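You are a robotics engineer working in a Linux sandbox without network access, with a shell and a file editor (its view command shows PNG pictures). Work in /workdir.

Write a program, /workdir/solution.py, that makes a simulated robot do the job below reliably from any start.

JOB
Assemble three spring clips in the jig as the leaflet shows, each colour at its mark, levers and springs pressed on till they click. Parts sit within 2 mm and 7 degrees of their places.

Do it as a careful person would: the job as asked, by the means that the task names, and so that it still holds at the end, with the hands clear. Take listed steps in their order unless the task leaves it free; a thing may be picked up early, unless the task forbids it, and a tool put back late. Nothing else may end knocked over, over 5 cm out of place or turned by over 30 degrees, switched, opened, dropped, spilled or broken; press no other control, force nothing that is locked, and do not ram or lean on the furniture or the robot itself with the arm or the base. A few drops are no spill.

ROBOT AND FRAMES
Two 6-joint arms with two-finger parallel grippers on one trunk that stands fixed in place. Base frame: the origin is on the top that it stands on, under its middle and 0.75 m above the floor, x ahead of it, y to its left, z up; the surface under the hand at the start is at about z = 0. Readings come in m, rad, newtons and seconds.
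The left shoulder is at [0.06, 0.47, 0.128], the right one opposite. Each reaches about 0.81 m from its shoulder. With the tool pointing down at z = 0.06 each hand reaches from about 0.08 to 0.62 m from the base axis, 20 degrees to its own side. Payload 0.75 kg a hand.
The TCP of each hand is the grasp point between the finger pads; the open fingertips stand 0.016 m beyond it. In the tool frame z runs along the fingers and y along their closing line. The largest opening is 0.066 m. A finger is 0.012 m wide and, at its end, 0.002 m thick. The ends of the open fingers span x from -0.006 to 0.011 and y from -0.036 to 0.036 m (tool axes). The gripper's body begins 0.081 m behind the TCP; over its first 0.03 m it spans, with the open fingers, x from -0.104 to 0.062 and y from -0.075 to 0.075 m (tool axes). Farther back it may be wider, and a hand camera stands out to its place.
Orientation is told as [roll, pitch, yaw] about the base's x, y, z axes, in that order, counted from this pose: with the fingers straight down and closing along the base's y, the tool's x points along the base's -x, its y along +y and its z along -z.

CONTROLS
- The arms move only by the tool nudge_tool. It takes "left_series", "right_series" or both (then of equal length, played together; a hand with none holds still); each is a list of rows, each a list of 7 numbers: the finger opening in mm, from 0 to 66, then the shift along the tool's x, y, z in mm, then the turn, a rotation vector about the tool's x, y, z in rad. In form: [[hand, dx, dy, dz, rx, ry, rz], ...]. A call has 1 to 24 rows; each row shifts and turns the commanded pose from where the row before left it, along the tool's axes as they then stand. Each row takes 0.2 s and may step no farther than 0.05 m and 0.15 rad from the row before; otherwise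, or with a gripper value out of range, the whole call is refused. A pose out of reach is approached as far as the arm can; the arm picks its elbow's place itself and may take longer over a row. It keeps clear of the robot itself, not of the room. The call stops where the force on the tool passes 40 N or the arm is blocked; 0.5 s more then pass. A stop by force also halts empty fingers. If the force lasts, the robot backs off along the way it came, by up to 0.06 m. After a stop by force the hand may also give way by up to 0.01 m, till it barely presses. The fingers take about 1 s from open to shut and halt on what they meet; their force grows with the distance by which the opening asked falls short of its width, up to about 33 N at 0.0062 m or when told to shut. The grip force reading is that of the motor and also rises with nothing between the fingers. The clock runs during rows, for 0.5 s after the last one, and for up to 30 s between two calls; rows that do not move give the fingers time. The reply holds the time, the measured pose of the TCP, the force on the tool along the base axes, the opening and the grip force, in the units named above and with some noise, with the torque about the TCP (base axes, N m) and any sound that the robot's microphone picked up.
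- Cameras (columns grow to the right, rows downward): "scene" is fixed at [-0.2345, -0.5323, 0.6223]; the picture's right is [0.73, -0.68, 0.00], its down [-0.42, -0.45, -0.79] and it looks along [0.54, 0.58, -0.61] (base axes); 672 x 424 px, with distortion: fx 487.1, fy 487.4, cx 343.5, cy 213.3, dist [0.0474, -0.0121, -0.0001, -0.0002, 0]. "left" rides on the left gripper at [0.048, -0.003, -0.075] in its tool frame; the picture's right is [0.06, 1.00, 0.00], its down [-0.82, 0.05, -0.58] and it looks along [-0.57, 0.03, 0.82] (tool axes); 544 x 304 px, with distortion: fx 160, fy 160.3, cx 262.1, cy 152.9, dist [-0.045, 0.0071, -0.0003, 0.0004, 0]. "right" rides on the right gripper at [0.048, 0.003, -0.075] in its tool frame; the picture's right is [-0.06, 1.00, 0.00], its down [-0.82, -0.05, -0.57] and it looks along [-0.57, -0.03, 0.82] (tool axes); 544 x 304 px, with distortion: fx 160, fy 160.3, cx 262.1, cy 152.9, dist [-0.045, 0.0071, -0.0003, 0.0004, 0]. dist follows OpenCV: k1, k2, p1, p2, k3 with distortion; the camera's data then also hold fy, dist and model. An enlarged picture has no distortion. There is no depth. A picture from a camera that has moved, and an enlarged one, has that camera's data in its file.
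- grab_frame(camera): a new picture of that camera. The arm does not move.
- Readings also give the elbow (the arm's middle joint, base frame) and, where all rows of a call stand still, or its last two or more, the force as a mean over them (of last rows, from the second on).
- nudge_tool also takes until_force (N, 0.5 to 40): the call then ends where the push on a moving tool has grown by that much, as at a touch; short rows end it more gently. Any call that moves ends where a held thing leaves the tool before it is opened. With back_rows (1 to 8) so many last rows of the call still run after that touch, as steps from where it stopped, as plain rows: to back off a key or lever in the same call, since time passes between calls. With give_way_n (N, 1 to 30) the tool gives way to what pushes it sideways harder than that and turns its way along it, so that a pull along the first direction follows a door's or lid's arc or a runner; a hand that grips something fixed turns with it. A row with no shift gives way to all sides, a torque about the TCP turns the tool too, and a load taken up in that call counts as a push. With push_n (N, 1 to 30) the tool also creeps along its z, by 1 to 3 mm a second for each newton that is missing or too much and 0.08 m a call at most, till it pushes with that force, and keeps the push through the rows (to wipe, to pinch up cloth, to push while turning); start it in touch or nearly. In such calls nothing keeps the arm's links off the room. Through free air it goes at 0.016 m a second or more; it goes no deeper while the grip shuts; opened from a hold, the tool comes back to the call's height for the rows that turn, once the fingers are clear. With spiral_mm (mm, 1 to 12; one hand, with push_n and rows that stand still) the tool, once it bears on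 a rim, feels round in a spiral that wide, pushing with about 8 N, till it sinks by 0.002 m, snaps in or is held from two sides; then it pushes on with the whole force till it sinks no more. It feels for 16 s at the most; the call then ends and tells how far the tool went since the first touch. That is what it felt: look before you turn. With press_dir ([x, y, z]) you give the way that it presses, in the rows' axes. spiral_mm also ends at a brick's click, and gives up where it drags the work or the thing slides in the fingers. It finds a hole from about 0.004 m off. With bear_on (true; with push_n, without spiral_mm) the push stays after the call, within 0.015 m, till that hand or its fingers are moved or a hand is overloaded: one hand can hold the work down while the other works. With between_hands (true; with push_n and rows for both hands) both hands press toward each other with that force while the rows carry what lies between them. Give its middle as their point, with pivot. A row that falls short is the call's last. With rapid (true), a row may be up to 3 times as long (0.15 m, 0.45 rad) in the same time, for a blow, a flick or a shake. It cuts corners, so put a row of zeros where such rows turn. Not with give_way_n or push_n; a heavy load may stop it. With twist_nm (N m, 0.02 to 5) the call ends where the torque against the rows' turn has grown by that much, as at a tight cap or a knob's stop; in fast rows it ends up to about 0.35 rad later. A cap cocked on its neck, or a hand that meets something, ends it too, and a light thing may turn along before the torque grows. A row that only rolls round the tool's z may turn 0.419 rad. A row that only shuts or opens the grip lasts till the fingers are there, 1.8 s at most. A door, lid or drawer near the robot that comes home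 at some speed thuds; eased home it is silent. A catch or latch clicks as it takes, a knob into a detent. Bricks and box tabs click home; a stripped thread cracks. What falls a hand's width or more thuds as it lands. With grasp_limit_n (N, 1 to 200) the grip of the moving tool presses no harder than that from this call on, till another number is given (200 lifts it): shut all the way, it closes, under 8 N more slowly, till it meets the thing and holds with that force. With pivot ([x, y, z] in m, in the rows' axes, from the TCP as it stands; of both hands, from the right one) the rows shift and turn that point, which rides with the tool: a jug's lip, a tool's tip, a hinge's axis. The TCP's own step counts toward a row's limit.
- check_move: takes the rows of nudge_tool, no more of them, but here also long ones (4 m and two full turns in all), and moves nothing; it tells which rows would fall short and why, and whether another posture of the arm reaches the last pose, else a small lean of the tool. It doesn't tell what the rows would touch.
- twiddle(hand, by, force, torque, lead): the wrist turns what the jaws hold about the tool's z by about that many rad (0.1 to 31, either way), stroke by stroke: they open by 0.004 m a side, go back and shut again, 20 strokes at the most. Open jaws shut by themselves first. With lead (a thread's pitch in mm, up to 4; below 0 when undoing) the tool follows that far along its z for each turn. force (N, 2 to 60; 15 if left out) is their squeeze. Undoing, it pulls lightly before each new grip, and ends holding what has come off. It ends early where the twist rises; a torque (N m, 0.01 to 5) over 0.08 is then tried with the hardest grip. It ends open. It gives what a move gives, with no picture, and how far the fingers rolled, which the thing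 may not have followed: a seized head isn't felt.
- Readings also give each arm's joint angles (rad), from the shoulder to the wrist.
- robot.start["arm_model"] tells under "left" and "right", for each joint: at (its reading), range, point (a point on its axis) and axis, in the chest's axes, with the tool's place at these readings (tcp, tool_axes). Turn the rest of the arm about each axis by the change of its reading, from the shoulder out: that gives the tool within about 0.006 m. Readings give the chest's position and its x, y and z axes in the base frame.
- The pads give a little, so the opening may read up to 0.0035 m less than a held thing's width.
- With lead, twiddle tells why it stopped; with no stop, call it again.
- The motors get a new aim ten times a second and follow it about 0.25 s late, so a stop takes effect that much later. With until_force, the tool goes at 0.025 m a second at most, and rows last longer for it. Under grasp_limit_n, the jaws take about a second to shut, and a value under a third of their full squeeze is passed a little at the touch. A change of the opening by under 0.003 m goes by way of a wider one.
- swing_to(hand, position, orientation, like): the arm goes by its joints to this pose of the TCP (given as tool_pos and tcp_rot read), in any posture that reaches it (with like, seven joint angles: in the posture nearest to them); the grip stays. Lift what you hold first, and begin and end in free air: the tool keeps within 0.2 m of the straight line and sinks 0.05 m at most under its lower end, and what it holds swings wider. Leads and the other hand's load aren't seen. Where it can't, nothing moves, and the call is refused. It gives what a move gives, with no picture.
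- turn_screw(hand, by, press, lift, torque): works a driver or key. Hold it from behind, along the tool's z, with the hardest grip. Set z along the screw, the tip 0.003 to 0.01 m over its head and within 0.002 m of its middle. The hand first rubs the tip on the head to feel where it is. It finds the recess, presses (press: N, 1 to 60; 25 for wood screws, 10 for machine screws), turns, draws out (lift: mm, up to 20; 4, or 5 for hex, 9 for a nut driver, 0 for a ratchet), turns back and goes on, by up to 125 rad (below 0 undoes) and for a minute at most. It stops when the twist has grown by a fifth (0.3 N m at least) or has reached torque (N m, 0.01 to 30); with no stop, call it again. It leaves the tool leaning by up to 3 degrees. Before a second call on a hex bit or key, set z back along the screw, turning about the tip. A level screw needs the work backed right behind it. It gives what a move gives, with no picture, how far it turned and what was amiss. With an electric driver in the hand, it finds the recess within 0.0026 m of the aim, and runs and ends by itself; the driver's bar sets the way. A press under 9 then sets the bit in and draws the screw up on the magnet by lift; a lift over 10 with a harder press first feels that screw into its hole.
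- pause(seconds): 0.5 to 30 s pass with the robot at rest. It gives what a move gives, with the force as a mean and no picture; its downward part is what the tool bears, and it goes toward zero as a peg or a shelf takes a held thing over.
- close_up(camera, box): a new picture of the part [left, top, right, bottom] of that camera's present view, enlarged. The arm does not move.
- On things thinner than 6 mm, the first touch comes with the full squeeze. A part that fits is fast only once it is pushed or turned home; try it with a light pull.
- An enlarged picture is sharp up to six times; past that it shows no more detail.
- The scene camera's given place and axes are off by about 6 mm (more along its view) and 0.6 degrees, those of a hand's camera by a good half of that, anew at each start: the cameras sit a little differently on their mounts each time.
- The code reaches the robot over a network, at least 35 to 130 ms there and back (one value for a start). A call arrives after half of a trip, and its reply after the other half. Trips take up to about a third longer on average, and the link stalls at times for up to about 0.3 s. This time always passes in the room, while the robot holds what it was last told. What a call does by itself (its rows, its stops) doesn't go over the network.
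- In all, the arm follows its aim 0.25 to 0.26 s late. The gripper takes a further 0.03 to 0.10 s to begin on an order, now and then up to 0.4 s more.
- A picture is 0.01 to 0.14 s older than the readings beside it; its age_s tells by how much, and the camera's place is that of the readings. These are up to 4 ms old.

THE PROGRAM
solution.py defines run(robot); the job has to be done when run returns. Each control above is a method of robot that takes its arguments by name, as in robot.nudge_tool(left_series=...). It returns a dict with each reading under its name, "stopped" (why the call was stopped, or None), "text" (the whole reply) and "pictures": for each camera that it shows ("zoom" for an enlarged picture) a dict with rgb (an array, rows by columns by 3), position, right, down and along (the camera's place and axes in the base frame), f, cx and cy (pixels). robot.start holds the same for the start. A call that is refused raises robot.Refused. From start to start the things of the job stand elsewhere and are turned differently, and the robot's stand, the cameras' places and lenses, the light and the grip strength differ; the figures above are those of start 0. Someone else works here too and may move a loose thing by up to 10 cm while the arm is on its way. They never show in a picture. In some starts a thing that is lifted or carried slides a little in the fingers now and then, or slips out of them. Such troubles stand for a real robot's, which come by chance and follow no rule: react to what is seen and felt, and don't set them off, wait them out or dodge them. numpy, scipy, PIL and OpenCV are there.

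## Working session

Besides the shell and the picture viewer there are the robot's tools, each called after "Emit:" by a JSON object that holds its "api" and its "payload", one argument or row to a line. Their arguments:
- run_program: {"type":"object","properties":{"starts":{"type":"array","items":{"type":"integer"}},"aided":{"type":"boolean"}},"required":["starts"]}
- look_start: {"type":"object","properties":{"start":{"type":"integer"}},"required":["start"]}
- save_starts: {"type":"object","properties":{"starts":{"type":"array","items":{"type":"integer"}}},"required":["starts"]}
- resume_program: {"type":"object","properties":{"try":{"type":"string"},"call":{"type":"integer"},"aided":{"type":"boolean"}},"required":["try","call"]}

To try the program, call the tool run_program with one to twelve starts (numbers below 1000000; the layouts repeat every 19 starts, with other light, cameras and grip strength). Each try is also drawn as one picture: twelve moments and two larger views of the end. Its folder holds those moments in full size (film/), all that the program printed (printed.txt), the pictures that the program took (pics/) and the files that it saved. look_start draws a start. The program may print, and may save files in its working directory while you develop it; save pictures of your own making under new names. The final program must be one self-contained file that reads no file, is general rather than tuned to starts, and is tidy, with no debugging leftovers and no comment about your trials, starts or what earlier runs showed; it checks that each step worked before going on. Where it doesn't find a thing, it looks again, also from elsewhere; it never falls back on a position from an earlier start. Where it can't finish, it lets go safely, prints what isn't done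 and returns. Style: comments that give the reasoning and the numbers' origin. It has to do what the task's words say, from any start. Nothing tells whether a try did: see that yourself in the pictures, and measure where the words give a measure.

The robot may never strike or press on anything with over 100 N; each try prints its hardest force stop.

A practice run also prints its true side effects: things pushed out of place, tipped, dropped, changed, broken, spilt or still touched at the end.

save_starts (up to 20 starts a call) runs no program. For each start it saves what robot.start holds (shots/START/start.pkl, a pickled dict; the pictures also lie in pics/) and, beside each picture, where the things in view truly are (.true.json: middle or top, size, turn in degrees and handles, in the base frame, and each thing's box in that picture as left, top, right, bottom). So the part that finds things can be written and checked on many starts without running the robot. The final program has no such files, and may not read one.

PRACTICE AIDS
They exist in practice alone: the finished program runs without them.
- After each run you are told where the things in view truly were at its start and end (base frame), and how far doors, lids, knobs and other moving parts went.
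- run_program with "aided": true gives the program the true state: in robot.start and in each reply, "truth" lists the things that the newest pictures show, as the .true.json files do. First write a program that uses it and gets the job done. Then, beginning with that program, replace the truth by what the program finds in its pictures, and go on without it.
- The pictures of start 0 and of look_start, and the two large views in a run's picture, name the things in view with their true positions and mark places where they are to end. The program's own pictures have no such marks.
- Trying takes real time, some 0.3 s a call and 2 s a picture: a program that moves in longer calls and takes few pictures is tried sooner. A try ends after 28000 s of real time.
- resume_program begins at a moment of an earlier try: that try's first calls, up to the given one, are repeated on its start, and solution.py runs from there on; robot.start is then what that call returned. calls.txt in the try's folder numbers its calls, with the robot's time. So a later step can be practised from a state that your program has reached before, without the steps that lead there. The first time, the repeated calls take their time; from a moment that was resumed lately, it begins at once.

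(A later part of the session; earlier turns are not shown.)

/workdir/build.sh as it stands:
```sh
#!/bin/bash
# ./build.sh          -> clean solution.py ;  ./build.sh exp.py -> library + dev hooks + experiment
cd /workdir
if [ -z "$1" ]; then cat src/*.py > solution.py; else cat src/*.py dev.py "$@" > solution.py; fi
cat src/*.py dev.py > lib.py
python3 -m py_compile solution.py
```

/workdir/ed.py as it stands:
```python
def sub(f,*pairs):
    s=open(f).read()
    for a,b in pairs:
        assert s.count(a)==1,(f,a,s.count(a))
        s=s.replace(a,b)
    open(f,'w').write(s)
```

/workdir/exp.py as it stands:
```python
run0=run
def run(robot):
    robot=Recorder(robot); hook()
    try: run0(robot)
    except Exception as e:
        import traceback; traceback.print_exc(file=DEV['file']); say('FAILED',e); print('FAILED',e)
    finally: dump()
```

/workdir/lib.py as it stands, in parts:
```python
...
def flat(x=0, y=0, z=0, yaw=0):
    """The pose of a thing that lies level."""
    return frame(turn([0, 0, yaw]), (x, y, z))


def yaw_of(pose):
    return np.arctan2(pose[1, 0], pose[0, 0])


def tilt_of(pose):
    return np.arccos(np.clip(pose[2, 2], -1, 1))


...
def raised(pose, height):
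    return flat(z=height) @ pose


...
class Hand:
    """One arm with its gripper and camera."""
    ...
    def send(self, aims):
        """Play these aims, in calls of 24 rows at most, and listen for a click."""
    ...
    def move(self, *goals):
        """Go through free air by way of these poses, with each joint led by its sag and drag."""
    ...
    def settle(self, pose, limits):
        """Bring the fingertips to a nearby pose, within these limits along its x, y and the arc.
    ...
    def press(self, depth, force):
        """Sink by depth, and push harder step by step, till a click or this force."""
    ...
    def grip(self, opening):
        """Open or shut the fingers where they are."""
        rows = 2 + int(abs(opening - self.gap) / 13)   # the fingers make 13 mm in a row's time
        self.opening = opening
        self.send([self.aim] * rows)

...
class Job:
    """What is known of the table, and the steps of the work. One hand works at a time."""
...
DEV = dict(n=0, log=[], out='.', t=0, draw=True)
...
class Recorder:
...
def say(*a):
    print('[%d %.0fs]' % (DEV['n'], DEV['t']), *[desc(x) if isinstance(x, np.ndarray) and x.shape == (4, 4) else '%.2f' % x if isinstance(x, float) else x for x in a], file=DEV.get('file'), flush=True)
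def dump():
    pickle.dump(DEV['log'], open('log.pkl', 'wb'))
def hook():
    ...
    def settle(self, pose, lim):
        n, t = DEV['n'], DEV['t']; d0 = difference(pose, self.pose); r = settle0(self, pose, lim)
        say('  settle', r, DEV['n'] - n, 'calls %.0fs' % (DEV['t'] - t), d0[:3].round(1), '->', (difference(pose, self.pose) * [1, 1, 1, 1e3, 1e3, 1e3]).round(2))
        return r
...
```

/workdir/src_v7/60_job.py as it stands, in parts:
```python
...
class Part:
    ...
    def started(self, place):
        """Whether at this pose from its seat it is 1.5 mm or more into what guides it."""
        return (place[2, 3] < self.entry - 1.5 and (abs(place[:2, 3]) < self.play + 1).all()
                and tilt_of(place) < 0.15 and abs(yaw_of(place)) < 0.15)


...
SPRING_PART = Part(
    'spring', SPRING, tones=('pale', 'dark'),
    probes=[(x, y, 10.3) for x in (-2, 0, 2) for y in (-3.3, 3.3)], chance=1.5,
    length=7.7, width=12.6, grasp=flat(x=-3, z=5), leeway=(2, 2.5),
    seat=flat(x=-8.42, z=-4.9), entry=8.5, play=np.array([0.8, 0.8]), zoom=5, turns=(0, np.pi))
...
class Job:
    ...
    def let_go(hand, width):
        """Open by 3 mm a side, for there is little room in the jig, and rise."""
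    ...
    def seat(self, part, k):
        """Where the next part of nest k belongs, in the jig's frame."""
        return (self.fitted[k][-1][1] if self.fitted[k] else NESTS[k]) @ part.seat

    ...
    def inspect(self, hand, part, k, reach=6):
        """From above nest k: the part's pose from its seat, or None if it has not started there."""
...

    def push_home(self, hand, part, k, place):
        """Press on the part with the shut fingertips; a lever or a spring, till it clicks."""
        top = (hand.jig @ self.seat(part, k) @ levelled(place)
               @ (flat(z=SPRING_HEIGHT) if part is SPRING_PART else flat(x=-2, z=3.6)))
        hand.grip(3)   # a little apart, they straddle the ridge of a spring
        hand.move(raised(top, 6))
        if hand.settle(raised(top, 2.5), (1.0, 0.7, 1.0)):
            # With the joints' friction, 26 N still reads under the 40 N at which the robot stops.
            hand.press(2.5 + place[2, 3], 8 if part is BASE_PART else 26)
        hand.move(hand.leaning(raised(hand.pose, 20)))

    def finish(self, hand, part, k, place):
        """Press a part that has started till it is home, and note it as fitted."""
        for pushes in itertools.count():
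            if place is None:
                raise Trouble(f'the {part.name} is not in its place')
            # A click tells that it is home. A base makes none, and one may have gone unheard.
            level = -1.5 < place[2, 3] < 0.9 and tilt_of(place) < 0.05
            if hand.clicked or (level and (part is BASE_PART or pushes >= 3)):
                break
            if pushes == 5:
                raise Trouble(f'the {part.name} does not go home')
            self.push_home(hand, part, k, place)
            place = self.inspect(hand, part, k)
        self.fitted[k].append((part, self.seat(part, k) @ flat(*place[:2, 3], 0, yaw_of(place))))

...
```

Emit:
{"api": "run_program", "payload": {
  "starts": [300,301,302,303,304,305,306,307,308,309,310,311]
}}

```text
start 300: the program ran to its end; ended at 581 s after 452 calls; force stops 0; side effects: none; picture: runs/044_start300/film.png
truly, at the start (base frame, m): large clip base middle [0.135, 0.18, 0.021], turned 24.0 degrees; large clip base middle [0.152, 0.136, 0.021], turned -161.0 degrees; large clip base middle [0.176, 0.093, 0.021], turned 20.0 degrees; red clip lever middle [0.333, -0.301, 0.017], turned 26.0 degrees; large clip spring middle [0.37, -0.046, 0.006], turned -17.0 degrees; yellow clip lever middle [0.345, -0.35, 0.017], turned 32.0 degrees; large clip spring middle [0.407, -0.102, 0.006], turned -142.0 degrees; blue clip lever middle [0.301, -0.264, 0.017], turned -149.0 degrees; large clip spring middle [0.304, -0.193, 0.006], turned -143.0 degrees; ribbed parts board middle [0.326, -0.305, 0.008], turned -61.0 degrees; ribbed parts board middle [0.155, 0.136, 0.008], turned -68.0 degrees; leaflet middle [0.575, -0.083, 0.133], turned -90.0 degrees; brass thumb nut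 middle [0.295, 0.4, 0.009], turned 90.0 degrees; brass thumb nut middle [0.23, 0.4, 0.009], turned 90.0 degrees; thick black washer middle [0.46, 0.413, 0.016], turned -90.0 degrees; brass core insert middle [0.3, 0.475, 0.008], turned -80.0 degrees
truly, at the end (base frame, m): large clip base middle [0.281, -0.113, 0.026], turned 0.0 degrees; large clip base middle [0.281, -0.05, 0.026], turned 0.0 degrees; large clip base middle [0.281, 0.011, 0.026], turned 0.0 degrees; red clip lever middle [0.277, 0.012, 0.027], turned 0.0 degrees; large clip spring middle [0.268, 0.011, 0.026], turned -179.0 degrees; yellow clip lever middle [0.277, -0.05, 0.027], turned 0.0 degrees; large clip spring middle [0.268, -0.05, 0.026], turned -1.0 degrees; blue clip lever middle [0.277, -0.113, 0.027], turned 0.0 degrees; large clip spring middle [0.268, -0.112, 0.026], turned 180.0 degrees; ribbed parts board middle [0.326, -0.305, 0.008], turned -61.0 degrees; brass thumb nut middle [0.23, 0.4, 0.009], turned 90.0 degrees; brass thumb nut middle [0.295, 0.4, 0.009], turned 90.0 degrees; ribbed parts board middle [0.155, 0.136, 0.008], turned -68.0 degrees; black core insert middle [0.23, 0.475, 0.008], turned -87.0 degrees; brass core insert middle [0.3, 0.475, 0.008], turned -80.0 degrees; brass core insert middle [0.23, 0.535, 0.008], turned -85.0 degrees
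All three clips are assembled.

start 301: the program ran to its end; ended at 700 s after 509 calls; force stops 0; side effects: none; picture: runs/044_start301/film.png
truly, at the start (base frame, m): large clip base middle [0.198, 0.26, 0.021], turned 7.0 degrees; large clip base middle [0.201, 0.212, 0.021], turned -178.0 degrees; large clip base middle [0.212, 0.165, 0.021], turned 3.0 degrees; red clip lever middle [0.187, -0.306, 0.017], turned -1.0 degrees; large clip spring middle [0.361, -0.016, 0.006], turned -21.0 degrees; yellow clip lever middle [0.176, -0.354, 0.017], turned 5.0 degrees; large clip spring middle [0.292, -0.188, 0.006], turned 30.0 degrees; blue clip lever middle [0.175, -0.259, 0.017], turned -176.0 degrees; large clip spring middle [0.279, -0.273, 0.006], turned -157.0 degrees; leaflet middle [0.572, -0.139, 0.133], turned -93.0 degrees; ribbed parts board middle [0.179, -0.306, 0.008], turned -88.0 degrees; ribbed parts board middle [0.204, 0.212, 0.008], turned -85.0 degrees; brass thumb nut middle [0.295, 0.4, 0.009], turned 90.0 degrees; brass thumb nut middle [0.23, 0.4, 0.009], turned 90.0 degrees; thick black washer middle [0.46, 0.413, 0.016], turned -90.0 degrees; copper sprue bush middle [0.46, 0.465, 0.019], turned -90.0 degrees
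truly, at the end (base frame, m): large clip base middle [0.281, 0.012, 0.026], turned 0.0 degrees; large clip base middle [0.281, -0.05, 0.026], turned 0.0 degrees; large clip base middle [0.281, -0.112, 0.026], turned 0.0 degrees; red clip lever middle [0.277, 0.012, 0.027], turned -1.0 degrees; large clip spring middle [0.268, 0.012, 0.026], turned 177.0 degrees; yellow clip lever middle [0.277, -0.05, 0.027], turned 0.0 degrees; large clip spring middle [0.268, -0.05, 0.026], turned 0.0 degrees; blue clip lever middle [0.277, -0.112, 0.027], turned 0.0 degrees; large clip spring middle [0.268, -0.112, 0.026], turned 180.0 degrees; ribbed parts board middle [0.179, -0.306, 0.008], turned -88.0 degrees; ribbed parts board middle [0.204, 0.212, 0.008], turned -85.0 degrees; brass thumb nut middle [0.23, 0.4, 0.009], turned 90.0 degrees; brass thumb nut middle [0.295, 0.4, 0.009], turned 90.0 degrees; black core insert middle [0.23, 0.475, 0.008], turned -87.0 degrees; brass core insert middle [0.3, 0.475, 0.008], turned -80.0 degrees; brass core insert middle [0.23, 0.535, 0.008], turned -85.0 degrees
All three clips are assembled.

start 302: the program ran to its end; ended at 989 s after 668 calls; force stops 0; side effects: none; picture: runs/044_start302/film.png
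truly, at the start (base frame, m): large clip base middle [0.3, 0.256, 0.021], turned -19.0 degrees; large clip base middle [0.282, 0.211, 0.021], turned 156.0 degrees; large clip base middle [0.27, 0.164, 0.021], turned -23.0 degrees; red clip lever middle [0.25, -0.294, 0.017], turned 35.0 degrees; large clip spring middle [0.377, 0.186, 0.006], turned 147.0 degrees; yellow clip lever middle [0.27, -0.34, 0.017], turned 41.0 degrees; large clip spring middle [0.29, -0.184, 0.006], turned 81.0 degrees; blue clip lever middle [0.213, -0.262, 0.017], turned -140.0 degrees; large clip spring middle [0.365, -0.224, 0.006], turned -92.0 degrees; ribbed parts board middle [0.284, 0.21, 0.008], turned -111.0 degrees; leaflet middle [0.54, -0.15, 0.133], turned -90.0 degrees; brass thumb nut middle [0.295, 0.4, 0.009], turned 90.0 degrees; ribbed parts board middle [0.244, -0.299, 0.008], turned -52.0 degrees; brass thumb nut middle [0.23, 0.4, 0.009], turned 90.0 degrees; thick black washer middle [0.46, 0.413, 0.016], turned -90.0 degrees; brass core insert middle [0.3, 0.475, 0.008], turned -80.0 degrees
truly, at the end (base frame, m): large clip base middle [0.281, -0.05, 0.026], turned 0.0 degrees; large clip base middle [0.281, 0.013, 0.026], turned 0.0 degrees; large clip base middle [0.281, -0.112, 0.026], turned 0.0 degrees; red clip lever middle [0.277, 0.013, 0.027], turned 0.0 degrees; large clip spring middle [0.268, 0.013, 0.026], turned 0.0 degrees; yellow clip lever middle [0.277, -0.05, 0.027], turned 0.0 degrees; large clip spring middle [0.268, -0.112, 0.026], turned -1.0 degrees; blue clip lever middle [0.277, -0.112, 0.027], turned 0.0 degrees; large clip spring middle [0.268, -0.05, 0.026], turned 0.0 degrees; ribbed parts board middle [0.244, -0.299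, 0.008], turned -52.0 degrees; ribbed parts board middle [0.284, 0.21, 0.008], turned -111.0 degrees; brass thumb nut middle [0.23, 0.4, 0.009], turned 90.0 degrees; brass thumb nut middle [0.295, 0.4, 0.009], turned 90.0 degrees; black core insert middle [0.23, 0.475, 0.008], turned -87.0 degrees; brass core insert middle [0.3, 0.475, 0.008], turned -80.0 degrees; brass core insert middle [0.23, 0.535, 0.008], turned -85.0 degrees
All three clips are assembled.

start 303: the program ran to its end; ended at 800 s after 626 calls; force stops 0; side effects: none; picture: runs/044_start303/film.png
truly, at the start (base frame, m): large clip base middle [0.321, 0.198, 0.021], turned 10.0 degrees; large clip base middle [0.327, 0.15, 0.021], turned -175.0 degrees; large clip base middle [0.339, 0.103, 0.021], turned 6.0 degrees; red clip lever middle [0.187, -0.271, 0.017], turned -14.0 degrees; large clip spring middle [0.185, 0.316, 0.006], turned 73.0 degrees; yellow clip lever middle [0.165, -0.316, 0.017], turned -8.0 degrees; large clip spring middle [0.386, -0.049, 0.006], turned 135.0 degrees; blue clip lever middle [0.187, -0.222, 0.017], turned 171.0 degrees; large clip spring middle [0.367, -0.099, 0.006], turned -98.0 degrees; leaflet middle [0.53, -0.07, 0.133], turned -93.0 degrees; ribbed parts board middle [0.329, 0.15, 0.008], turned -82.0 degrees; ribbed parts board middle [0.179, -0.27, 0.008], turned -101.0 degrees; thick black washer middle [0.41, 0.463, 0.016], turned -90.0 degrees; brass thumb nut middle [0.245, 0.45, 0.009], turned 90.0 degrees; brass thumb nut middle [0.18, 0.45, 0.009], turned 90.0 degrees; copper sprue bush middle [0.41, 0.515, 0.019], turned -90.0 degrees
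truly, at the end (base frame, m): large clip base middle [0.231, 0.063, 0.026], turned 0.0 degrees; large clip base middle [0.231, 0.0, 0.026], turned 0.0 degrees; large clip base middle [0.231, -0.062, 0.026], turned 0.0 degrees; red clip lever middle [0.227, 0.063, 0.027], turned 0.0 degrees; large clip spring middle [0.218, 0.0, 0.026], turned 0.0 degrees; yellow clip lever middle [0.227, 0.0, 0.027], turned 0.0 degrees; large clip spring middle [0.218, -0.062, 0.026], turned 1.0 degrees; blue clip lever middle [0.227, -0.062, 0.027], turned 0.0 degrees; large clip spring middle [0.218, 0.063, 0.026], turned 0.0 degrees; ribbed parts board middle [0.179, -0.27, 0.008], turned -101.0 degrees; brass thumb nut middle [0.18, 0.45, 0.009], turned 90.0 degrees; brass thumb nut middle [0.245, 0.45, 0.009], turned 90.0 degrees; ribbed parts board middle [0.329, 0.15, 0.008], turned -82.0 degrees; black core insert middle [0.18, 0.525, 0.008], turned -87.0 degrees; brass core insert middle [0.25, 0.525, 0.008], turned -80.0 degrees; thick black washer middle [0.41, 0.463, 0.016], turned -90.0 degrees
All three clips are assembled.

start 304: the program ran to its end; ended at 626 s after 452 calls; force stops 0; side effects: none; picture: runs/044_start304/film.png
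truly, at the start (base frame, m): large clip base middle [0.254, 0.279, 0.021], turned -29.0 degrees; large clip base middle [0.228, 0.238, 0.021], turned 146.0 degrees; large clip base middle [0.208, 0.193, 0.021], turned -33.0 degrees; red clip lever middle [0.144, -0.248, 0.017], turned -9.0 degrees; large clip spring middle [0.357, 0.114, 0.006], turned -57.0 degrees; yellow clip lever middle [0.126, -0.295, 0.017], turned -3.0 degrees; large clip spring middle [0.386, -0.213, 0.006], turned -97.0 degrees; blue clip lever middle [0.139, -0.199, 0.017], turned 176.0 degrees; large clip spring middle [0.208, -0.186, 0.006], turned -153.0 degrees; ribbed parts board middle [0.23, 0.237, 0.008], turned -121.0 degrees; ribbed parts board middle [0.136, -0.247, 0.008], turned -96.0 degrees; leaflet middle [0.537, -0.09, 0.133], turned -89.0 degrees; brass thumb nut middle [0.245, 0.45, 0.009], turned 90.0 degrees; thick black washer middle [0.41, 0.463, 0.016], turned -90.0 degrees; brass thumb nut middle [0.18, 0.45, 0.009], turned 90.0 degrees; copper sprue bush middle [0.41, 0.515, 0.019], turned -90.0 degrees
truly, at the end (base frame, m): large clip base middle [0.231, 0.0, 0.026], turned 0.0 degrees; large clip base middle [0.231, 0.063, 0.026], turned 0.0 degrees; large clip base middle [0.231, -0.062, 0.026], turned 0.0 degrees; red clip lever middle [0.226, 0.063, 0.027], turned 0.0 degrees; large clip spring middle [0.218, 0.063, 0.026], turned 180.0 degrees; yellow clip lever middle [0.227, 0.0, 0.027], turned -1.0 degrees; large clip spring middle [0.219, -0.062, 0.026], turned -1.0 degrees; blue clip lever middle [0.227, -0.062, 0.027], turned 0.0 degrees; large clip spring middle [0.218, 0.0, 0.026], turned 179.0 degrees; ribbed parts board middle [0.23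, 0.237, 0.008], turned -121.0 degrees; ribbed parts board middle [0.136, -0.247, 0.008], turned -96.0 degrees; brass thumb nut middle [0.245, 0.45, 0.009], turned 90.0 degrees; brass thumb nut middle [0.18, 0.45, 0.009], turned 90.0 degrees; black core insert middle [0.18, 0.525, 0.008], turned -87.0 degrees; brass core insert middle [0.25, 0.525, 0.008], turned -80.0 degrees; thick black washer middle [0.41, 0.463, 0.016], turned -90.0 degrees
All three clips are assembled.

start 305: the program ran to its end; ended at 686 s after 489 calls; force stops 0; side effects: none; picture: runs/044_start305/film.png
truly, at the start (base frame, m): large clip base middle [0.201, 0.248, 0.021], turned 16.0 degrees; large clip base middle [0.212, 0.202, 0.021], turned -169.0 degrees; large clip base middle [0.23, 0.156, 0.021], turned 12.0 degrees; red clip lever middle [0.272, -0.264, 0.017], turned 32.0 degrees; large clip spring middle [0.355, 0.044, 0.006], turned 27.0 degrees; yellow clip lever middle [0.288, -0.311, 0.017], turned 38.0 degrees; large clip spring middle [0.401, -0.092, 0.006], turned -46.0 degrees; blue clip lever middle [0.236, -0.231, 0.017], turned -143.0 degrees; large clip spring middle [0.385, -0.288, 0.006], turned 24.0 degrees; ribbed parts board middle [0.214, 0.202, 0.008], turned -76.0 degrees; ribbed parts board middle [0.265, -0.269, 0.008], turned -55.0 degrees; leaflet middle [0.593, 0.027, 0.133], turned -90.0 degrees; brass thumb nut middle [0.295, 0.4, 0.009], turned 90.0 degrees; brass thumb nut middle [0.23, 0.4, 0.009], turned 90.0 degrees; thick black washer middle [0.46, 0.413, 0.016], turned -90.0 degrees; brass core insert middle [0.3, 0.475, 0.008], turned -80.0 degrees
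truly, at the end (base frame, m): large clip base middle [0.281, 0.012, 0.026], turned 0.0 degrees; large clip base middle [0.281, -0.051, 0.026], turned 0.0 degrees; large clip base middle [0.281, -0.113, 0.026], turned 0.0 degrees; red clip lever middle [0.276, 0.012, 0.027], turned 0.0 degrees; large clip spring middle [0.268, 0.011, 0.026], turned 180.0 degrees; yellow clip lever middle [0.277, -0.051, 0.027], turned 0.0 degrees; large clip spring middle [0.268, -0.05, 0.026], turned 180.0 degrees; blue clip lever middle [0.277, -0.113, 0.027], turned -1.0 degrees; large clip spring middle [0.268, -0.112, 0.026], turned 179.0 degrees; ribbed parts board middle [0.265, -0.269, 0.008], turned -55.0 degrees; ribbed parts board middle [0.214, 0.202, 0.008], turned -76.0 degrees; brass thumb nut middle [0.23, 0.4, 0.009], turned 90.0 degrees; brass thumb nut middle [0.295, 0.4, 0.009], turned 90.0 degrees; black core insert middle [0.23, 0.475, 0.008], turned -87.0 degrees; brass core insert middle [0.3, 0.475, 0.008], turned -80.0 degrees; brass core insert middle [0.23, 0.535, 0.008], turned -85.0 degrees
All three clips are assembled.

start 306: the program ran to its end; ended at 662 s after 507 calls; force stops 0; side effects: none; picture: runs/044_start306/film.png
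truly, at the start (base frame, m): large clip base middle [0.235, 0.231, 0.021], turned -30.0 degrees; large clip base middle [0.209, 0.191, 0.021], turned 145.0 degrees; large clip base middle [0.187, 0.147, 0.021], turned -34.0 degrees; red clip lever middle [0.352, -0.301, 0.017], turned 12.0 degrees; large clip spring middle [0.403, 0.189, 0.006], turned -98.0 degrees; yellow clip lever middle [0.352, -0.351, 0.017], turned 18.0 degrees; large clip spring middle [0.437, -0.091, 0.006], turned -18.0 degrees; blue clip lever middle [0.33, -0.257, 0.017], turned -163.0 degrees; ribbed parts board middle [0.21, 0.19, 0.008], turned -122.0 degrees; leaflet middle [0.58, -0.036, 0.133], turned -90.0 degrees; ribbed parts board middle [0.344, -0.303, 0.008], turned -75.0 degrees; brass thumb nut middle [0.295, 0.4, 0.009], turned 90.0 degrees; brass thumb nut middle [0.23, 0.4, 0.009], turned 90.0 degrees; thick black washer middle [0.46, 0.413, 0.016], turned -90.0 degrees; brass core insert middle [0.3, 0.475, 0.008], turned -80.0 degrees; black core insert middle [0.23, 0.475, 0.008], turned -87.0 degrees
truly, at the end (base frame, m): large clip base middle [0.281, 0.012, 0.026], turned 0.0 degrees; large clip base middle [0.281, -0.05, 0.026], turned 0.0 degrees; large clip base middle [0.281, -0.112, 0.026], turned 0.0 degrees; red clip lever middle [0.277, 0.012, 0.027], turned 0.0 degrees; large clip spring middle [0.268, 0.012, 0.026], turned 0.0 degrees; yellow clip lever middle [0.277, -0.05, 0.027], turned 0.0 degrees; large clip spring middle [0.269, -0.112, 0.026], turned 180.0 degrees; blue clip lever middle [0.277, -0.112, 0.027], turned 0.0 degrees; large clip spring middle [0.268, -0.05, 0.026], turned 0.0 degrees; ribbed parts board middle [0.21, 0.19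, 0.008], turned -122.0 degrees; brass thumb nut middle [0.23, 0.4, 0.009], turned 90.0 degrees; ribbed parts board middle [0.344, -0.303, 0.008], turned -75.0 degrees; brass thumb nut middle [0.295, 0.4, 0.009], turned 90.0 degrees; black core insert middle [0.23, 0.475, 0.008], turned -87.0 degrees; brass core insert middle [0.3, 0.475, 0.008], turned -80.0 degrees; brass core insert middle [0.23, 0.535, 0.008], turned -85.0 degrees
All three clips are assembled.

start 307: the program ran to its end; ended at 777 s after 542 calls; force stops 0; side effects: none; picture: runs/044_start307/film.png
truly, at the start (base frame, m): large clip base middle [0.323, 0.318, 0.021], turned -6.0 degrees; large clip base middle [0.315, 0.271, 0.021], turned 169.0 degrees; large clip base middle [0.314, 0.222, 0.021], turned -10.0 degrees; red clip lever middle [0.216, -0.231, 0.017], turned 11.0 degrees; large clip spring middle [0.435, 0.25, 0.006], turned 122.0 degrees; yellow clip lever middle [0.215, -0.281, 0.017], turned 17.0 degrees; large clip spring middle [0.409, -0.093, 0.006], turned -81.0 degrees; blue clip lever middle [0.194, -0.187, 0.017], turned -164.0 degrees; large clip spring middle [0.356, -0.024, 0.006], turned -167.0 degrees; ribbed parts board middle [0.317, 0.27, 0.008], turned -98.0 degrees; ribbed parts board middle [0.208, -0.233, 0.008], turned -76.0 degrees; leaflet middle [0.61, -0.013, 0.133], turned -86.0 degrees; brass thumb nut middle [0.295, 0.45, 0.009], turned 90.0 degrees; brass thumb nut middle [0.23, 0.45, 0.009], turned 90.0 degrees; thick black washer middle [0.46, 0.463, 0.016], turned -90.0 degrees; brass core insert middle [0.3, 0.525, 0.008], turned -80.0 degrees
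truly, at the end (base frame, m): large clip base middle [0.281, 0.063, 0.026], turned 0.0 degrees; large clip base middle [0.281, 0.001, 0.026], turned 0.0 degrees; large clip base middle [0.281, -0.062, 0.026], turned 0.0 degrees; red clip lever middle [0.277, 0.063, 0.027], turned 1.0 degrees; large clip spring middle [0.268, 0.001, 0.026], turned 0.0 degrees; yellow clip lever middle [0.277, 0.001, 0.027], turned 0.0 degrees; large clip spring middle [0.268, -0.062, 0.026], turned 179.0 degrees; blue clip lever middle [0.277, -0.062, 0.027], turned 0.0 degrees; large clip spring middle [0.268, 0.063, 0.026], turned 1.0 degrees; ribbed parts board middle [0.208, -0.233, 0.008], turned -76.0 degrees; ribbed parts board middle [0.317, 0.27, 0.008], turned -98.0 degrees; brass thumb nut middle [0.23, 0.45, 0.009], turned 90.0 degrees; brass thumb nut middle [0.295, 0.45, 0.009], turned 90.0 degrees; black core insert middle [0.23, 0.525, 0.008], turned -87.0 degrees; brass core insert middle [0.3, 0.525, 0.008], turned -80.0 degrees; thick black washer middle [0.46, 0.463, 0.016], turned -90.0 degrees
All three clips are assembled.

start 308: the program ran to its end; ended at 645 s after 467 calls; force stops 0; side effects: none; picture: runs/044_start308/film.png
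truly, at the start (base frame, m): large clip base middle [0.233, 0.215, 0.021], turned -33.0 degrees; large clip base middle [0.205, 0.176, 0.021], turned 142.0 degrees; large clip base middle [0.182, 0.133, 0.021], turned -37.0 degrees; red clip lever middle [0.287, -0.309, 0.017], turned -10.0 degrees; large clip spring middle [0.389, 0.036, 0.006], turned -113.0 degrees; yellow clip lever middle [0.268, -0.355, 0.017], turned -4.0 degrees; large clip spring middle [0.389, -0.262, 0.006], turned -2.0 degrees; blue clip lever middle [0.283, -0.26, 0.017], turned 175.0 degrees; large clip spring middle [0.327, -0.192, 0.006], turned 177.0 degrees; ribbed parts board middle [0.279, -0.308, 0.008], turned -97.0 degrees; leaflet middle [0.588, -0.132, 0.133], turned -97.0 degrees; ribbed parts board middle [0.207, 0.174, 0.008], turned -125.0 degrees; brass thumb nut middle [0.295, 0.4, 0.009], turned 90.0 degrees; brass thumb nut middle [0.23, 0.4, 0.009], turned 90.0 degrees; thick black washer middle [0.46, 0.413, 0.016], turned -90.0 degrees; brass core insert middle [0.3, 0.475, 0.008], turned -80.0 degrees
truly, at the end (base frame, m): large clip base middle [0.281, 0.012, 0.026], turned 0.0 degrees; large clip base middle [0.281, -0.112, 0.026], turned 0.0 degrees; large clip base middle [0.281, -0.05, 0.026], turned 0.0 degrees; red clip lever middle [0.277, 0.012, 0.027], turned 0.0 degrees; large clip spring middle [0.268, 0.012, 0.026], turned -1.0 degrees; yellow clip lever middle [0.277, -0.05, 0.027], turned 0.0 degrees; large clip spring middle [0.268, -0.05, 0.026], turned 180.0 degrees; blue clip lever middle [0.277, -0.112, 0.027], turned 0.0 degrees; large clip spring middle [0.268, -0.112, 0.026], turned 0.0 degrees; ribbed parts board middle [0.279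, -0.308, 0.008], turned -97.0 degrees; ribbed parts board middle [0.207, 0.174, 0.008], turned -125.0 degrees; brass thumb nut middle [0.23, 0.4, 0.009], turned 90.0 degrees; brass thumb nut middle [0.295, 0.4, 0.009], turned 90.0 degrees; black core insert middle [0.23, 0.475, 0.008], turned -87.0 degrees; brass core insert middle [0.3, 0.475, 0.008], turned -80.0 degrees; brass core insert middle [0.23, 0.535, 0.008], turned -85.0 degrees
All three clips are assembled.

start 309: the program ran to its end; ended at 635 s after 476 calls; force stops 0; side effects: none; picture: runs/044_start309/film.png
truly, at the start (base frame, m): large clip base middle [0.321, 0.268, 0.021], turned -27.0 degrees; large clip base middle [0.298, 0.227, 0.021], turned 148.0 degrees; large clip base middle [0.28, 0.181, 0.021], turned -31.0 degrees; red clip lever middle [0.154, -0.197, 0.017], turned -23.0 degrees; large clip spring middle [0.348, 0.042, 0.006], turned -169.0 degrees; yellow clip lever middle [0.125, -0.237, 0.017], turned -17.0 degrees; large clip spring middle [0.347, -0.149, 0.006], turned -64.0 degrees; blue clip lever middle [0.16, -0.148, 0.017], turned 162.0 degrees; large clip spring middle [0.3, -0.177, 0.006], turned -86.0 degrees; ribbed parts board middle [0.3, 0.225, 0.008], turned -119.0 degrees; leaflet middle [0.544, -0.014, 0.133], turned -80.0 degrees; ribbed parts board middle [0.146, -0.194, 0.008], turned -110.0 degrees; brass thumb nut middle [0.245, 0.45, 0.009], turned 90.0 degrees; thick black washer middle [0.41, 0.463, 0.016], turned -90.0 degrees; brass thumb nut middle [0.18, 0.45, 0.009], turned 90.0 degrees; copper sprue bush middle [0.41, 0.515, 0.019], turned -90.0 degrees
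truly, at the end (base frame, m): large clip base middle [0.231, -0.001, 0.026], turned 0.0 degrees; large clip base middle [0.231, 0.063, 0.026], turned 0.0 degrees; large clip base middle [0.231, -0.062, 0.026], turned 0.0 degrees; red clip lever middle [0.227, 0.063, 0.027], turned 0.0 degrees; large clip spring middle [0.218, 0.063, 0.026], turned 1.0 degrees; yellow clip lever middle [0.227, -0.001, 0.027], turned 0.0 degrees; large clip spring middle [0.218, -0.001, 0.026], turned 175.0 degrees; blue clip lever middle [0.227, -0.062, 0.027], turned 0.0 degrees; large clip spring middle [0.218, -0.062, 0.026], turned 2.0 degrees; ribbed parts board middle [0.3, 0.225, 0.008], turned -119.0 degrees; ribbed parts board middle [0.146, -0.194, 0.008], turned -110.0 degrees; brass thumb nut middle [0.245, 0.45, 0.009], turned 90.0 degrees; brass thumb nut middle [0.18, 0.45, 0.009], turned 90.0 degrees; brass core insert middle [0.25, 0.525, 0.008], turned -80.0 degrees; black core insert middle [0.18, 0.525, 0.008], turned -87.0 degrees; thick black washer middle [0.41, 0.463, 0.016], turned -90.0 degrees
All three clips are assembled.

start 310: the program ran to its end; ended at 644 s after 483 calls; force stops 0; side effects: none; picture: runs/044_start310/film.png
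truly, at the start (base frame, m): large clip base middle [0.333, 0.224, 0.021], turned 6.0 degrees; large clip base middle [0.336, 0.176, 0.021], turned -179.0 degrees; large clip base middle [0.346, 0.128, 0.021], turned 2.0 degrees; red clip lever middle [0.241, -0.276, 0.017], turned -33.0 degrees; large clip spring middle [0.353, -0.047, 0.006], turned 6.0 degrees; yellow clip lever middle [0.206, -0.311, 0.017], turned -27.0 degrees; large clip spring middle [0.356, -0.096, 0.006], turned -36.0 degrees; blue clip lever middle [0.256, -0.23, 0.017], turned 152.0 degrees; large clip spring middle [0.49, -0.243, 0.006], turned 24.0 degrees; ribbed parts board middle [0.339, 0.176, 0.008], turned -86.0 degrees; ribbed parts board middle [0.234, -0.272, 0.008], turned -120.0 degrees; leaflet middle [0.539, 0.02, 0.133], turned -93.0 degrees; brass thumb nut middle [0.295, 0.4, 0.009], turned 90.0 degrees; brass thumb nut middle [0.23, 0.4, 0.009], turned 90.0 degrees; thick black washer middle [0.46, 0.413, 0.016], turned -90.0 degrees; brass core insert middle [0.3, 0.475, 0.008], turned -80.0 degrees
truly, at the end (base frame, m): large clip base middle [0.281, -0.051, 0.026], turned 0.0 degrees; large clip base middle [0.281, -0.113, 0.026], turned 0.0 degrees; large clip base middle [0.281, 0.012, 0.026], turned 1.0 degrees; red clip lever middle [0.277, 0.012, 0.027], turned 0.0 degrees; large clip spring middle [0.269, 0.012, 0.026], turned -179.0 degrees; yellow clip lever middle [0.277, -0.05, 0.027], turned 0.0 degrees; large clip spring middle [0.268, -0.112, 0.026], turned -174.0 degrees; blue clip lever middle [0.277, -0.113, 0.027], turned 0.0 degrees; large clip spring middle [0.269, -0.051, 0.026], turned 178.0 degrees; ribbed parts board middle [0.234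, -0.272, 0.008], turned -120.0 degrees; brass thumb nut middle [0.23, 0.4, 0.009], turned 90.0 degrees; brass thumb nut middle [0.295, 0.4, 0.009], turned 90.0 degrees; ribbed parts board middle [0.339, 0.176, 0.008], turned -86.0 degrees; black core insert middle [0.23, 0.475, 0.008], turned -87.0 degrees; brass core insert middle [0.3, 0.475, 0.008], turned -80.0 degrees; brass core insert middle [0.23, 0.535, 0.008], turned -85.0 degrees
All three clips are assembled.

start 311: the program ran to its end; ended at 593 s after 432 calls; force stops 0; side effects: none; picture: runs/044_start311/film.png
truly, at the start (base frame, m): large clip base middle [0.176, 0.277, 0.021], turned -21.0 degrees; large clip base middle [0.157, 0.234, 0.021], turned 154.0 degrees; large clip base middle [0.143, 0.187, 0.021], turned -25.0 degrees; red clip lever middle [0.359, -0.231, 0.017], turned -5.0 degrees; large clip spring middle [0.389, 0.018, 0.006], turned -65.0 degrees; yellow clip lever middle [0.344, -0.278, 0.017], turned 1.0 degrees; large clip spring middle [0.364, -0.116, 0.006], turned 1.0 degrees; blue clip lever middle [0.35, -0.182, 0.017], turned -180.0 degrees; large clip spring middle [0.446, -0.054, 0.006], turned -65.0 degrees; ribbed parts board middle [0.159, 0.232, 0.008], turned -113.0 degrees; brass thumb nut middle [0.295, 0.45, 0.009], turned 90.0 degrees; ribbed parts board middle [0.351, -0.23, 0.008], turned -92.0 degrees; brass thumb nut middle [0.23, 0.45, 0.009], turned 90.0 degrees; thick black washer middle [0.46, 0.463, 0.016], turned -90.0 degrees; leaflet middle [0.581, -0.051, 0.133], turned -86.0 degrees; brass core insert middle [0.3, 0.525, 0.008], turned -80.0 degrees
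truly, at the end (base frame, m): large clip base middle [0.281, 0.063, 0.026], turned 0.0 degrees; large clip base middle [0.281, 0.0, 0.026], turned 0.0 degrees; large clip base middle [0.281, -0.062, 0.026], turned 0.0 degrees; red clip lever middle [0.276, 0.063, 0.027], turned 0.0 degrees; large clip spring middle [0.268, 0.063, 0.026], turned -180.0 degrees; yellow clip lever middle [0.277, 0.0, 0.027], turned 0.0 degrees; large clip spring middle [0.268, -0.062, 0.026], turned 180.0 degrees; blue clip lever middle [0.277, -0.062, 0.027], turned 0.0 degrees; large clip spring middle [0.268, 0.0, 0.026], turned 180.0 degrees; ribbed parts board middle [0.159, 0.232, 0.008], turned -113.0 degrees; ribbed parts board middle [0.351, -0.23, 0.008], turned -92.0 degrees; brass thumb nut middle [0.23, 0.45, 0.009], turned 90.0 degrees; brass thumb nut middle [0.295, 0.45, 0.009], turned 90.0 degrees; black core insert middle [0.23, 0.525, 0.008], turned -87.0 degrees; brass core insert middle [0.3, 0.525, 0.008], turned -80.0 degrees; thick black washer middle [0.46, 0.463, 0.016], turned -90.0 degrees
All three clips are assembled.
```

```bash
cd /workdir; ls runs/044_start310 runs/044_start310/pics | head -20; ls runs/044_start310/pics | wc -l; grep -h "RESULT spring" runs/03[015]*/say.txt runs/04[0-3]*/say.txt | sed 's/.*| //; s/)//' | awk '{a=$3<0?-$3:$3; print int(a)}' | sort -n | uniq -c; grep -h "spring in seat" runs/03[015]*/say.txt runs/04[0-3]*/say.txt | sed 's/.*| //; s/)//' | awk '{a=$3<0?-$3:$3; print int(a)}' | sort -n | uniq -c; tail -60 runs/044_start310/calls.txt | awk '{printf "%s %s %s; ", $1,$2,$4}'
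```

```text
runs/044_start310:
calls.txt
film
film.png
pics
printed.txt
solution.py

runs/044_start310/pics:
000_left.json
000_left.png
000_right.json
000_right.png
000_scene.json
000_scene.png
005_zoom.json
005_zoom.png
010_zoom.json
010_zoom.png
012_zoom.json
242
     98 0
     30 1
      3 2
      2 3
      1 4
    192 0
     57 1
     15 2
      4 3
      1 4
424 558.2 nudge_tool; 425 558.3 close_up; 426 560.0 nudge_tool; 427 561.0 nudge_tool; 428 566.4 nudge_tool; 429 571.8 nudge_tool; 430 573.4 nudge_tool; 431 574.5 pause; 432 575.4 nudge_tool; 433 577.9 nudge_tool; 434 578.9 nudge_tool; 435 579.8 nudge_tool; 436 580.6 nudge_tool; 437 581.8 nudge_tool; 438 582.8 nudge_tool; 439 586.2 nudge_tool; 440 586.3 close_up; 441 586.6 close_up; 442 586.7 check_move; 443 588.4 nudge_tool; 444 588.5 close_up; 445 589.8 nudge_tool; 446 589.9 close_up; 447 591.0 pause; 448 592.0 nudge_tool; 449 594.4 nudge_tool; 450 595.4 nudge_tool; 451 595.5 close_up; 452 597.4 nudge_tool; 453 598.3 nudge_tool; 454 600.7 nudge_tool; 455 600.8 close_up; 456 603.5 pause; 457 604.5 nudge_tool; 458 606.9 nudge_tool; 459 609.3 nudge_tool; 460 609.4 close_up; 461 610.8 pause; 462 611.7 nudge_tool; 463 614.1 nudge_tool; 464 616.6 nudge_tool; 465 617.6 nudge_tool; 466 617.6 close_up; 467 619.1 nudge_tool; 468 620.1 nudge_tool; 469 621.9 nudge_tool; 470 622.0 close_up; 471 625.1 nudge_tool; 472 626.1 nudge_tool; 473 627.1 pause; 474 628.1 nudge_tool; 475 630.5 nudge_tool; 476 633.0 nudge_tool; 477 633.9 nudge_tool; 478 634.9 nudge_tool; 479 635.7 nudge_tool; 480 636.7 nudge_tool; 481 638.9 nudge_tool; 482 639.0 close_up; 483 644.1 nudge_tool; 
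```

```bash
cd /workdir && for f in runs/03[015]*/say.txt runs/04[0-3]*/say.txt; do awk -v f=$f '/part in seat/{p=$0} /spring in seat/{s=s "\n      " $0} /located/{s=""} /RESULT spring/{n=split($0,a," "); y=a[n]+0; if (y>2.4||y<-2.4) print f, "\n      " p, s}' $f; done | cut -c1-150 | head -90
```

```text
runs/030_start40/say.txt 
      [596 846s] part in seat (-0.21 -0.77 6.29 | -0.9 0.1 0.0) 
      [600 850s] spring in seat (-0.07 0.71 2.45 | 2.0 -2.6 -0.8) [1.536 1.416 1.292]
      [614 868s] spring in seat (-0.02 -0.19 0.46 | -1.2 -1.8 -3.1) [1.644 1.56  1.426]
runs/030_start49/say.txt 
      [559 778s] part in seat (0.08 -0.63 5.55 | -0.7 0.3 -0.3) 
      [563 783s] spring in seat (-0.00 0.52 1.73 | 1.3 -3.2 -3.6) [1.76  1.662 1.544]
      [576 799s] spring in seat (-0.01 -0.10 0.50 | -0.6 -1.7 -4.5) [1.8   1.698 1.572]
runs/030_start59/say.txt 
      [339 508s] part in seat (-0.10 0.63 4.14 | 0.6 -0.6 0.3) 
      [343 513s] spring in seat (0.01 0.40 1.60 | 0.8 -1.7 -2.4) [1.483 1.422 1.313]
      [356 531s] spring in seat (-0.01 0.42 0.44 | 0.4 -1.6 -2.7) [1.499 1.457 1.361]
runs/031_start102/say.txt 
      [496 711s] part in seat (-0.63 -0.98 4.17 | -2.3 0.3 -0.9) 
      [500 717s] spring in seat (-0.00 0.06 2.19 | 0.0 -2.3 -3.4) [1.467 1.357 1.236]
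      [510 731s] spring in seat (-0.02 -0.15 0.89 | -1.3 -2.6 -3.8) [1.501 1.392 1.264]
runs/035_start208/say.txt 
      [351 464s] part in seat (-0.55 0.02 6.78 | 0.4 0.3 -0.2) 
      [355 468s] spring in seat (-0.00 0.44 1.69 | 1.1 -0.5 -2.6)
      [369 487s] spring in seat (-0.00 0.08 0.12 | 0.5 -0.8 -2.9)
```

```bash
cd /workdir && grep close_up runs/044_start310/calls.txt | awk '{printf "%s ", $1}' | tr ' ' '\n' | tail -45 | tr '\n' ' '; echo; ls runs/044_start310/pics/*.png | tail -42 | xargs -n1 basename | tr '\n' ' '; cat mont.py | head -30
```

```text
278 282 287 292 300 303 304 308 310 312 316 321 324 328 332 343 346 347 351 353 355 360 365 368 384 386 393 397 407 410 411 415 417 419 425 440 441 444 446 451 455 460 466 470 482 
331_zoom.png 340_zoom.png 343_zoom.png 344_zoom.png 348_zoom.png 350_zoom.png 352_zoom.png 356_zoom.png 362_zoom.png 365_zoom.png 369_zoom.png 374_zoom.png 385_zoom.png 388_zoom.png 389_zoom.png 394_zoom.png 396_zoom.png 398_zoom.png 403_zoom.png 408_zoom.png 412_zoom.png 429_zoom.png 431_zoom.png 438_zoom.png 442_zoom.png 453_zoom.png 456_zoom.png 457_zoom.png 461_zoom.png 463_zoom.png 465_zoom.png 472_zoom.png 488_zoom.png 489_zoom.png 492_zoom.png 494_zoom.png 499_zoom.png 503_zoom.png 508_zoom.png 515_zoom.png 519_zoom.png 531_zoom.png import sys,cv2,numpy as np
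def mont(ims,cols,out,scale=1.0):
    ims=[cv2.imread(i) if isinstance(i,str) else i for i in ims]
    ims=[cv2.resize(i,None,fx=scale,fy=scale,interpolation=cv2.INTER_CUBIC if scale>1 else cv2.INTER_AREA) for i in ims]
    h=max(i.shape[0] for i in ims); w=max(i.shape[1] for i in ims)
    rows=(len(ims)+cols-1)//cols
    M=np.zeros((rows*h,cols*w,3),np.uint8)
    for k,i in enumerate(ims):
        if i.ndim==2: i=cv2.cvtColor(i,cv2.COLOR_GRAY2BGR)
        M[k//cols*h:k//cols*h+i.shape[0],k%cols*w:k%cols*w+i.shape[1]]=i
    cv2.imwrite(out,M)
if __name__=='__main__':
    mont(sys.argv[4:],int(sys.argv[1]),sys.argv[3],float(sys.argv[2]))
```

```bash
cd /workdir/runs/044_start310/pics && python3 ../../../mont.py 3 0.9 /workdir/v/m310.png 403_zoom.png 408_zoom.png 412_zoom.png 429_zoom.png 431_zoom.png 438_zoom.png 442_zoom.png 453_zoom.png 472_zoom.png
```

```text
(no output)
```

View /workdir/v/m310.png

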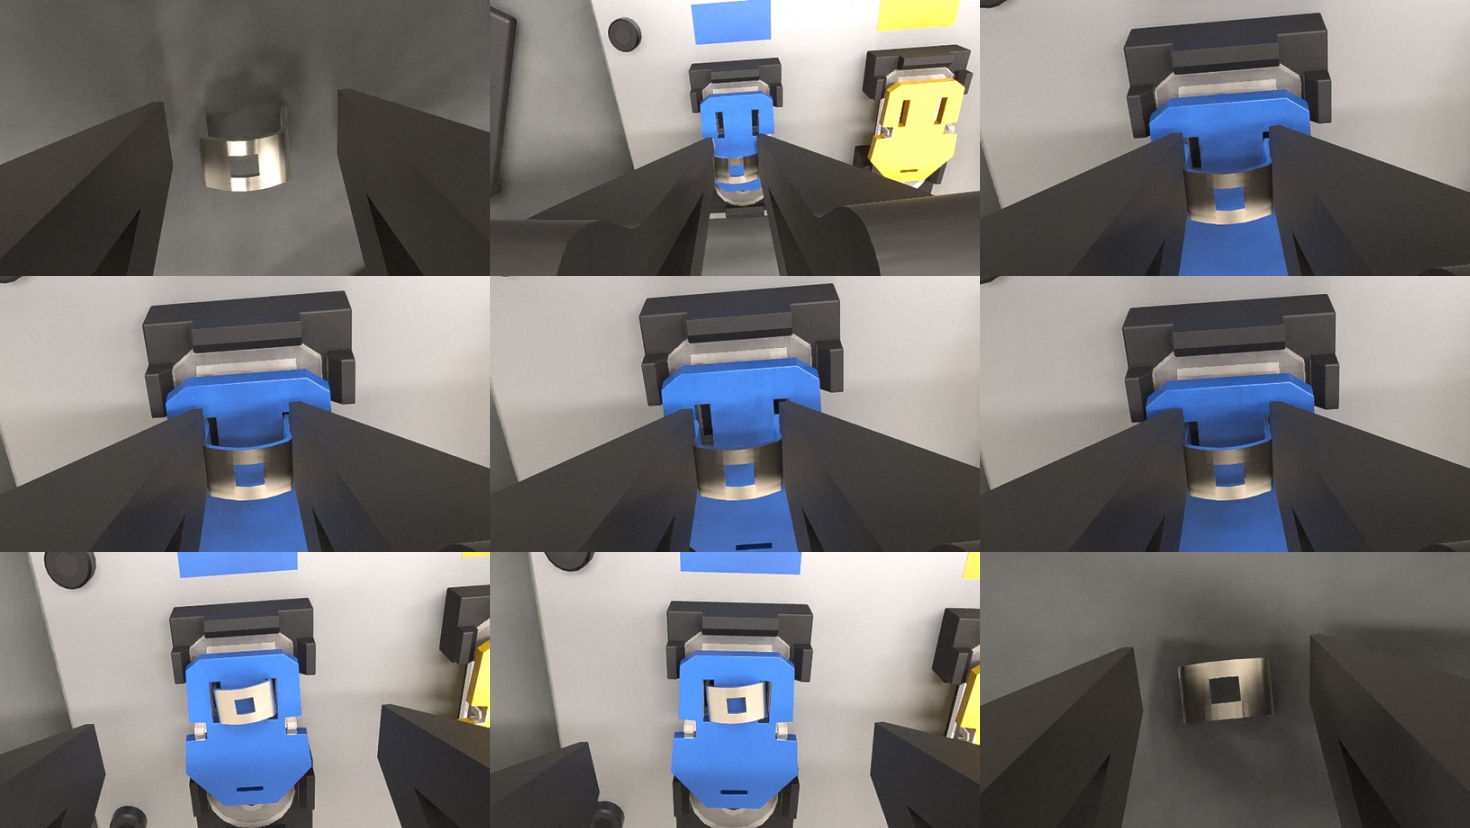

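```bash
cd /workdir && python3 - <<'E'
import ed
ed.sub('src/60_job.py',
("""                and tilt_of(place) < 0.15 and abs(yaw_of(place)) < 0.15)
""","""                and tilt_of(place) < 0.15 and abs(yaw_of(place)) < 0.25)
"""),
("""    def push_home(self, hand, part, k, place):
""","""    def square_up(self, hand, part, k):
        \"\"\"Pinch a spring where it stands out of the lever, so that the pads turn it square.\"\"\"
        rim = hand.jig @ self.seat(part, k) @ flat(x=part.grasp[0, 3], z=part.entry)
        hand.grip(part.width + 6)
        hand.move(raised(rim, 6))
        if hand.settle(raised(rim, 2), (1.0, 0.5, 0.8)):
            hand.press(2, 0)
            hand.grip(0)
        self.let_go(hand, part.width)

    def push_home(self, hand, part, k, place):
"""),
("""        for pushes in itertools.count():
            if place is None:
""","""        # A loose spring can turn by 12 degrees in its slots, and by 2 more as it is pressed.
        for _ in range(3 * (part is SPRING_PART)):
            if place is not None and abs(yaw_of(place)) > np.radians(2.5) and not hand.clicked:
                self.square_up(hand, part, k)
                place = self.inspect(hand, part, k)
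        for pushes in itertools.count():
            if place is None:
"""))
E
awk 'length>100' src/*.py
for s in 201 205 211 107; do grep -n "RESULT.*lever" runs/042_start$s/say.txt | tail -1; done; ls runs/042_start201/state*
```

```text
192:[316 424s] RESULT yellow lever 1 True (-4.67 -0.46 5.40 | 0.0 0.0 0.0)
172:[289 384s] RESULT yellow lever 1 True (-4.77 -0.45 5.40 | 0.0 0.0 -0.1)
174:[290 419s] RESULT yellow lever 1 True (-4.68 -0.32 5.40 | 0.0 0.0 0.2)
185:[339 457s] RESULT yellow lever 1 True (-4.18 -0.32 5.40 | 0.0 0.0 0.2)
runs/042_start201/state118.pkl
runs/042_start201/state163.pkl
runs/042_start201/state214.pkl
runs/042_start201/state26.pkl
runs/042_start201/state264.pkl
runs/042_start201/state316.pkl
runs/042_start201/state360.pkl
runs/042_start201/state414.pkl
runs/042_start201/state477.pkl
runs/042_start201/state61.pkl
```

```bash
cd /workdir && cat > exp_yaw.py <<'E'
# practice only: every spring is twisted in its slots before it is let go
run0=run
def run(robot):
    robot=Recorder(robot); hook()
    rng=np.random.default_rng(int(abs(robot.start['left_tool_pos'][0])*1e5))
    let0=Job.let_go; ins0=Job.insert; sq0=Job.square_up; flag={}
    def insert(self,hand,part,k):
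        flag['on']=part is SPRING_PART
        try: return ins0(self,hand,part,k)
        finally: flag['on']=False
    def let_go(hand,width):
        if flag.get('on'):
            a=rng.choice([-1,1])*rng.uniform(0.08,0.2); say('TWIST',float(np.degrees(a)))
            c=hand.aim@flat(x=hand.held[0,3])
            hand.send([c@flat(yaw=a)@flat(x=-hand.held[0,3])]*3)
        let0(hand,width)
    def sq(self,hand,part,k):
        g0=Hand.grip
        def grip(h,o):
            g0(h,o)
            if o==0: say('PINCH gap',h.gap,'clicked',h.clicked, inv(hand.jig@self.seat(part,k))@hand.pose)
        Hand.grip=grip
        try: sq0(self,hand,part,k)
        finally: Hand.grip=g0
    Job.insert=insert; Job.let_go=staticmethod(let_go); Job.square_up=sq
    try: run0(robot)
    except Exception as e:
        import traceback; traceback.print_exc(file=DEV['file']); say('FAILED',e); print('FAILED',e)
    finally: dump()
E
./build.sh exp_yaw.py
```

```text
(no output)
```

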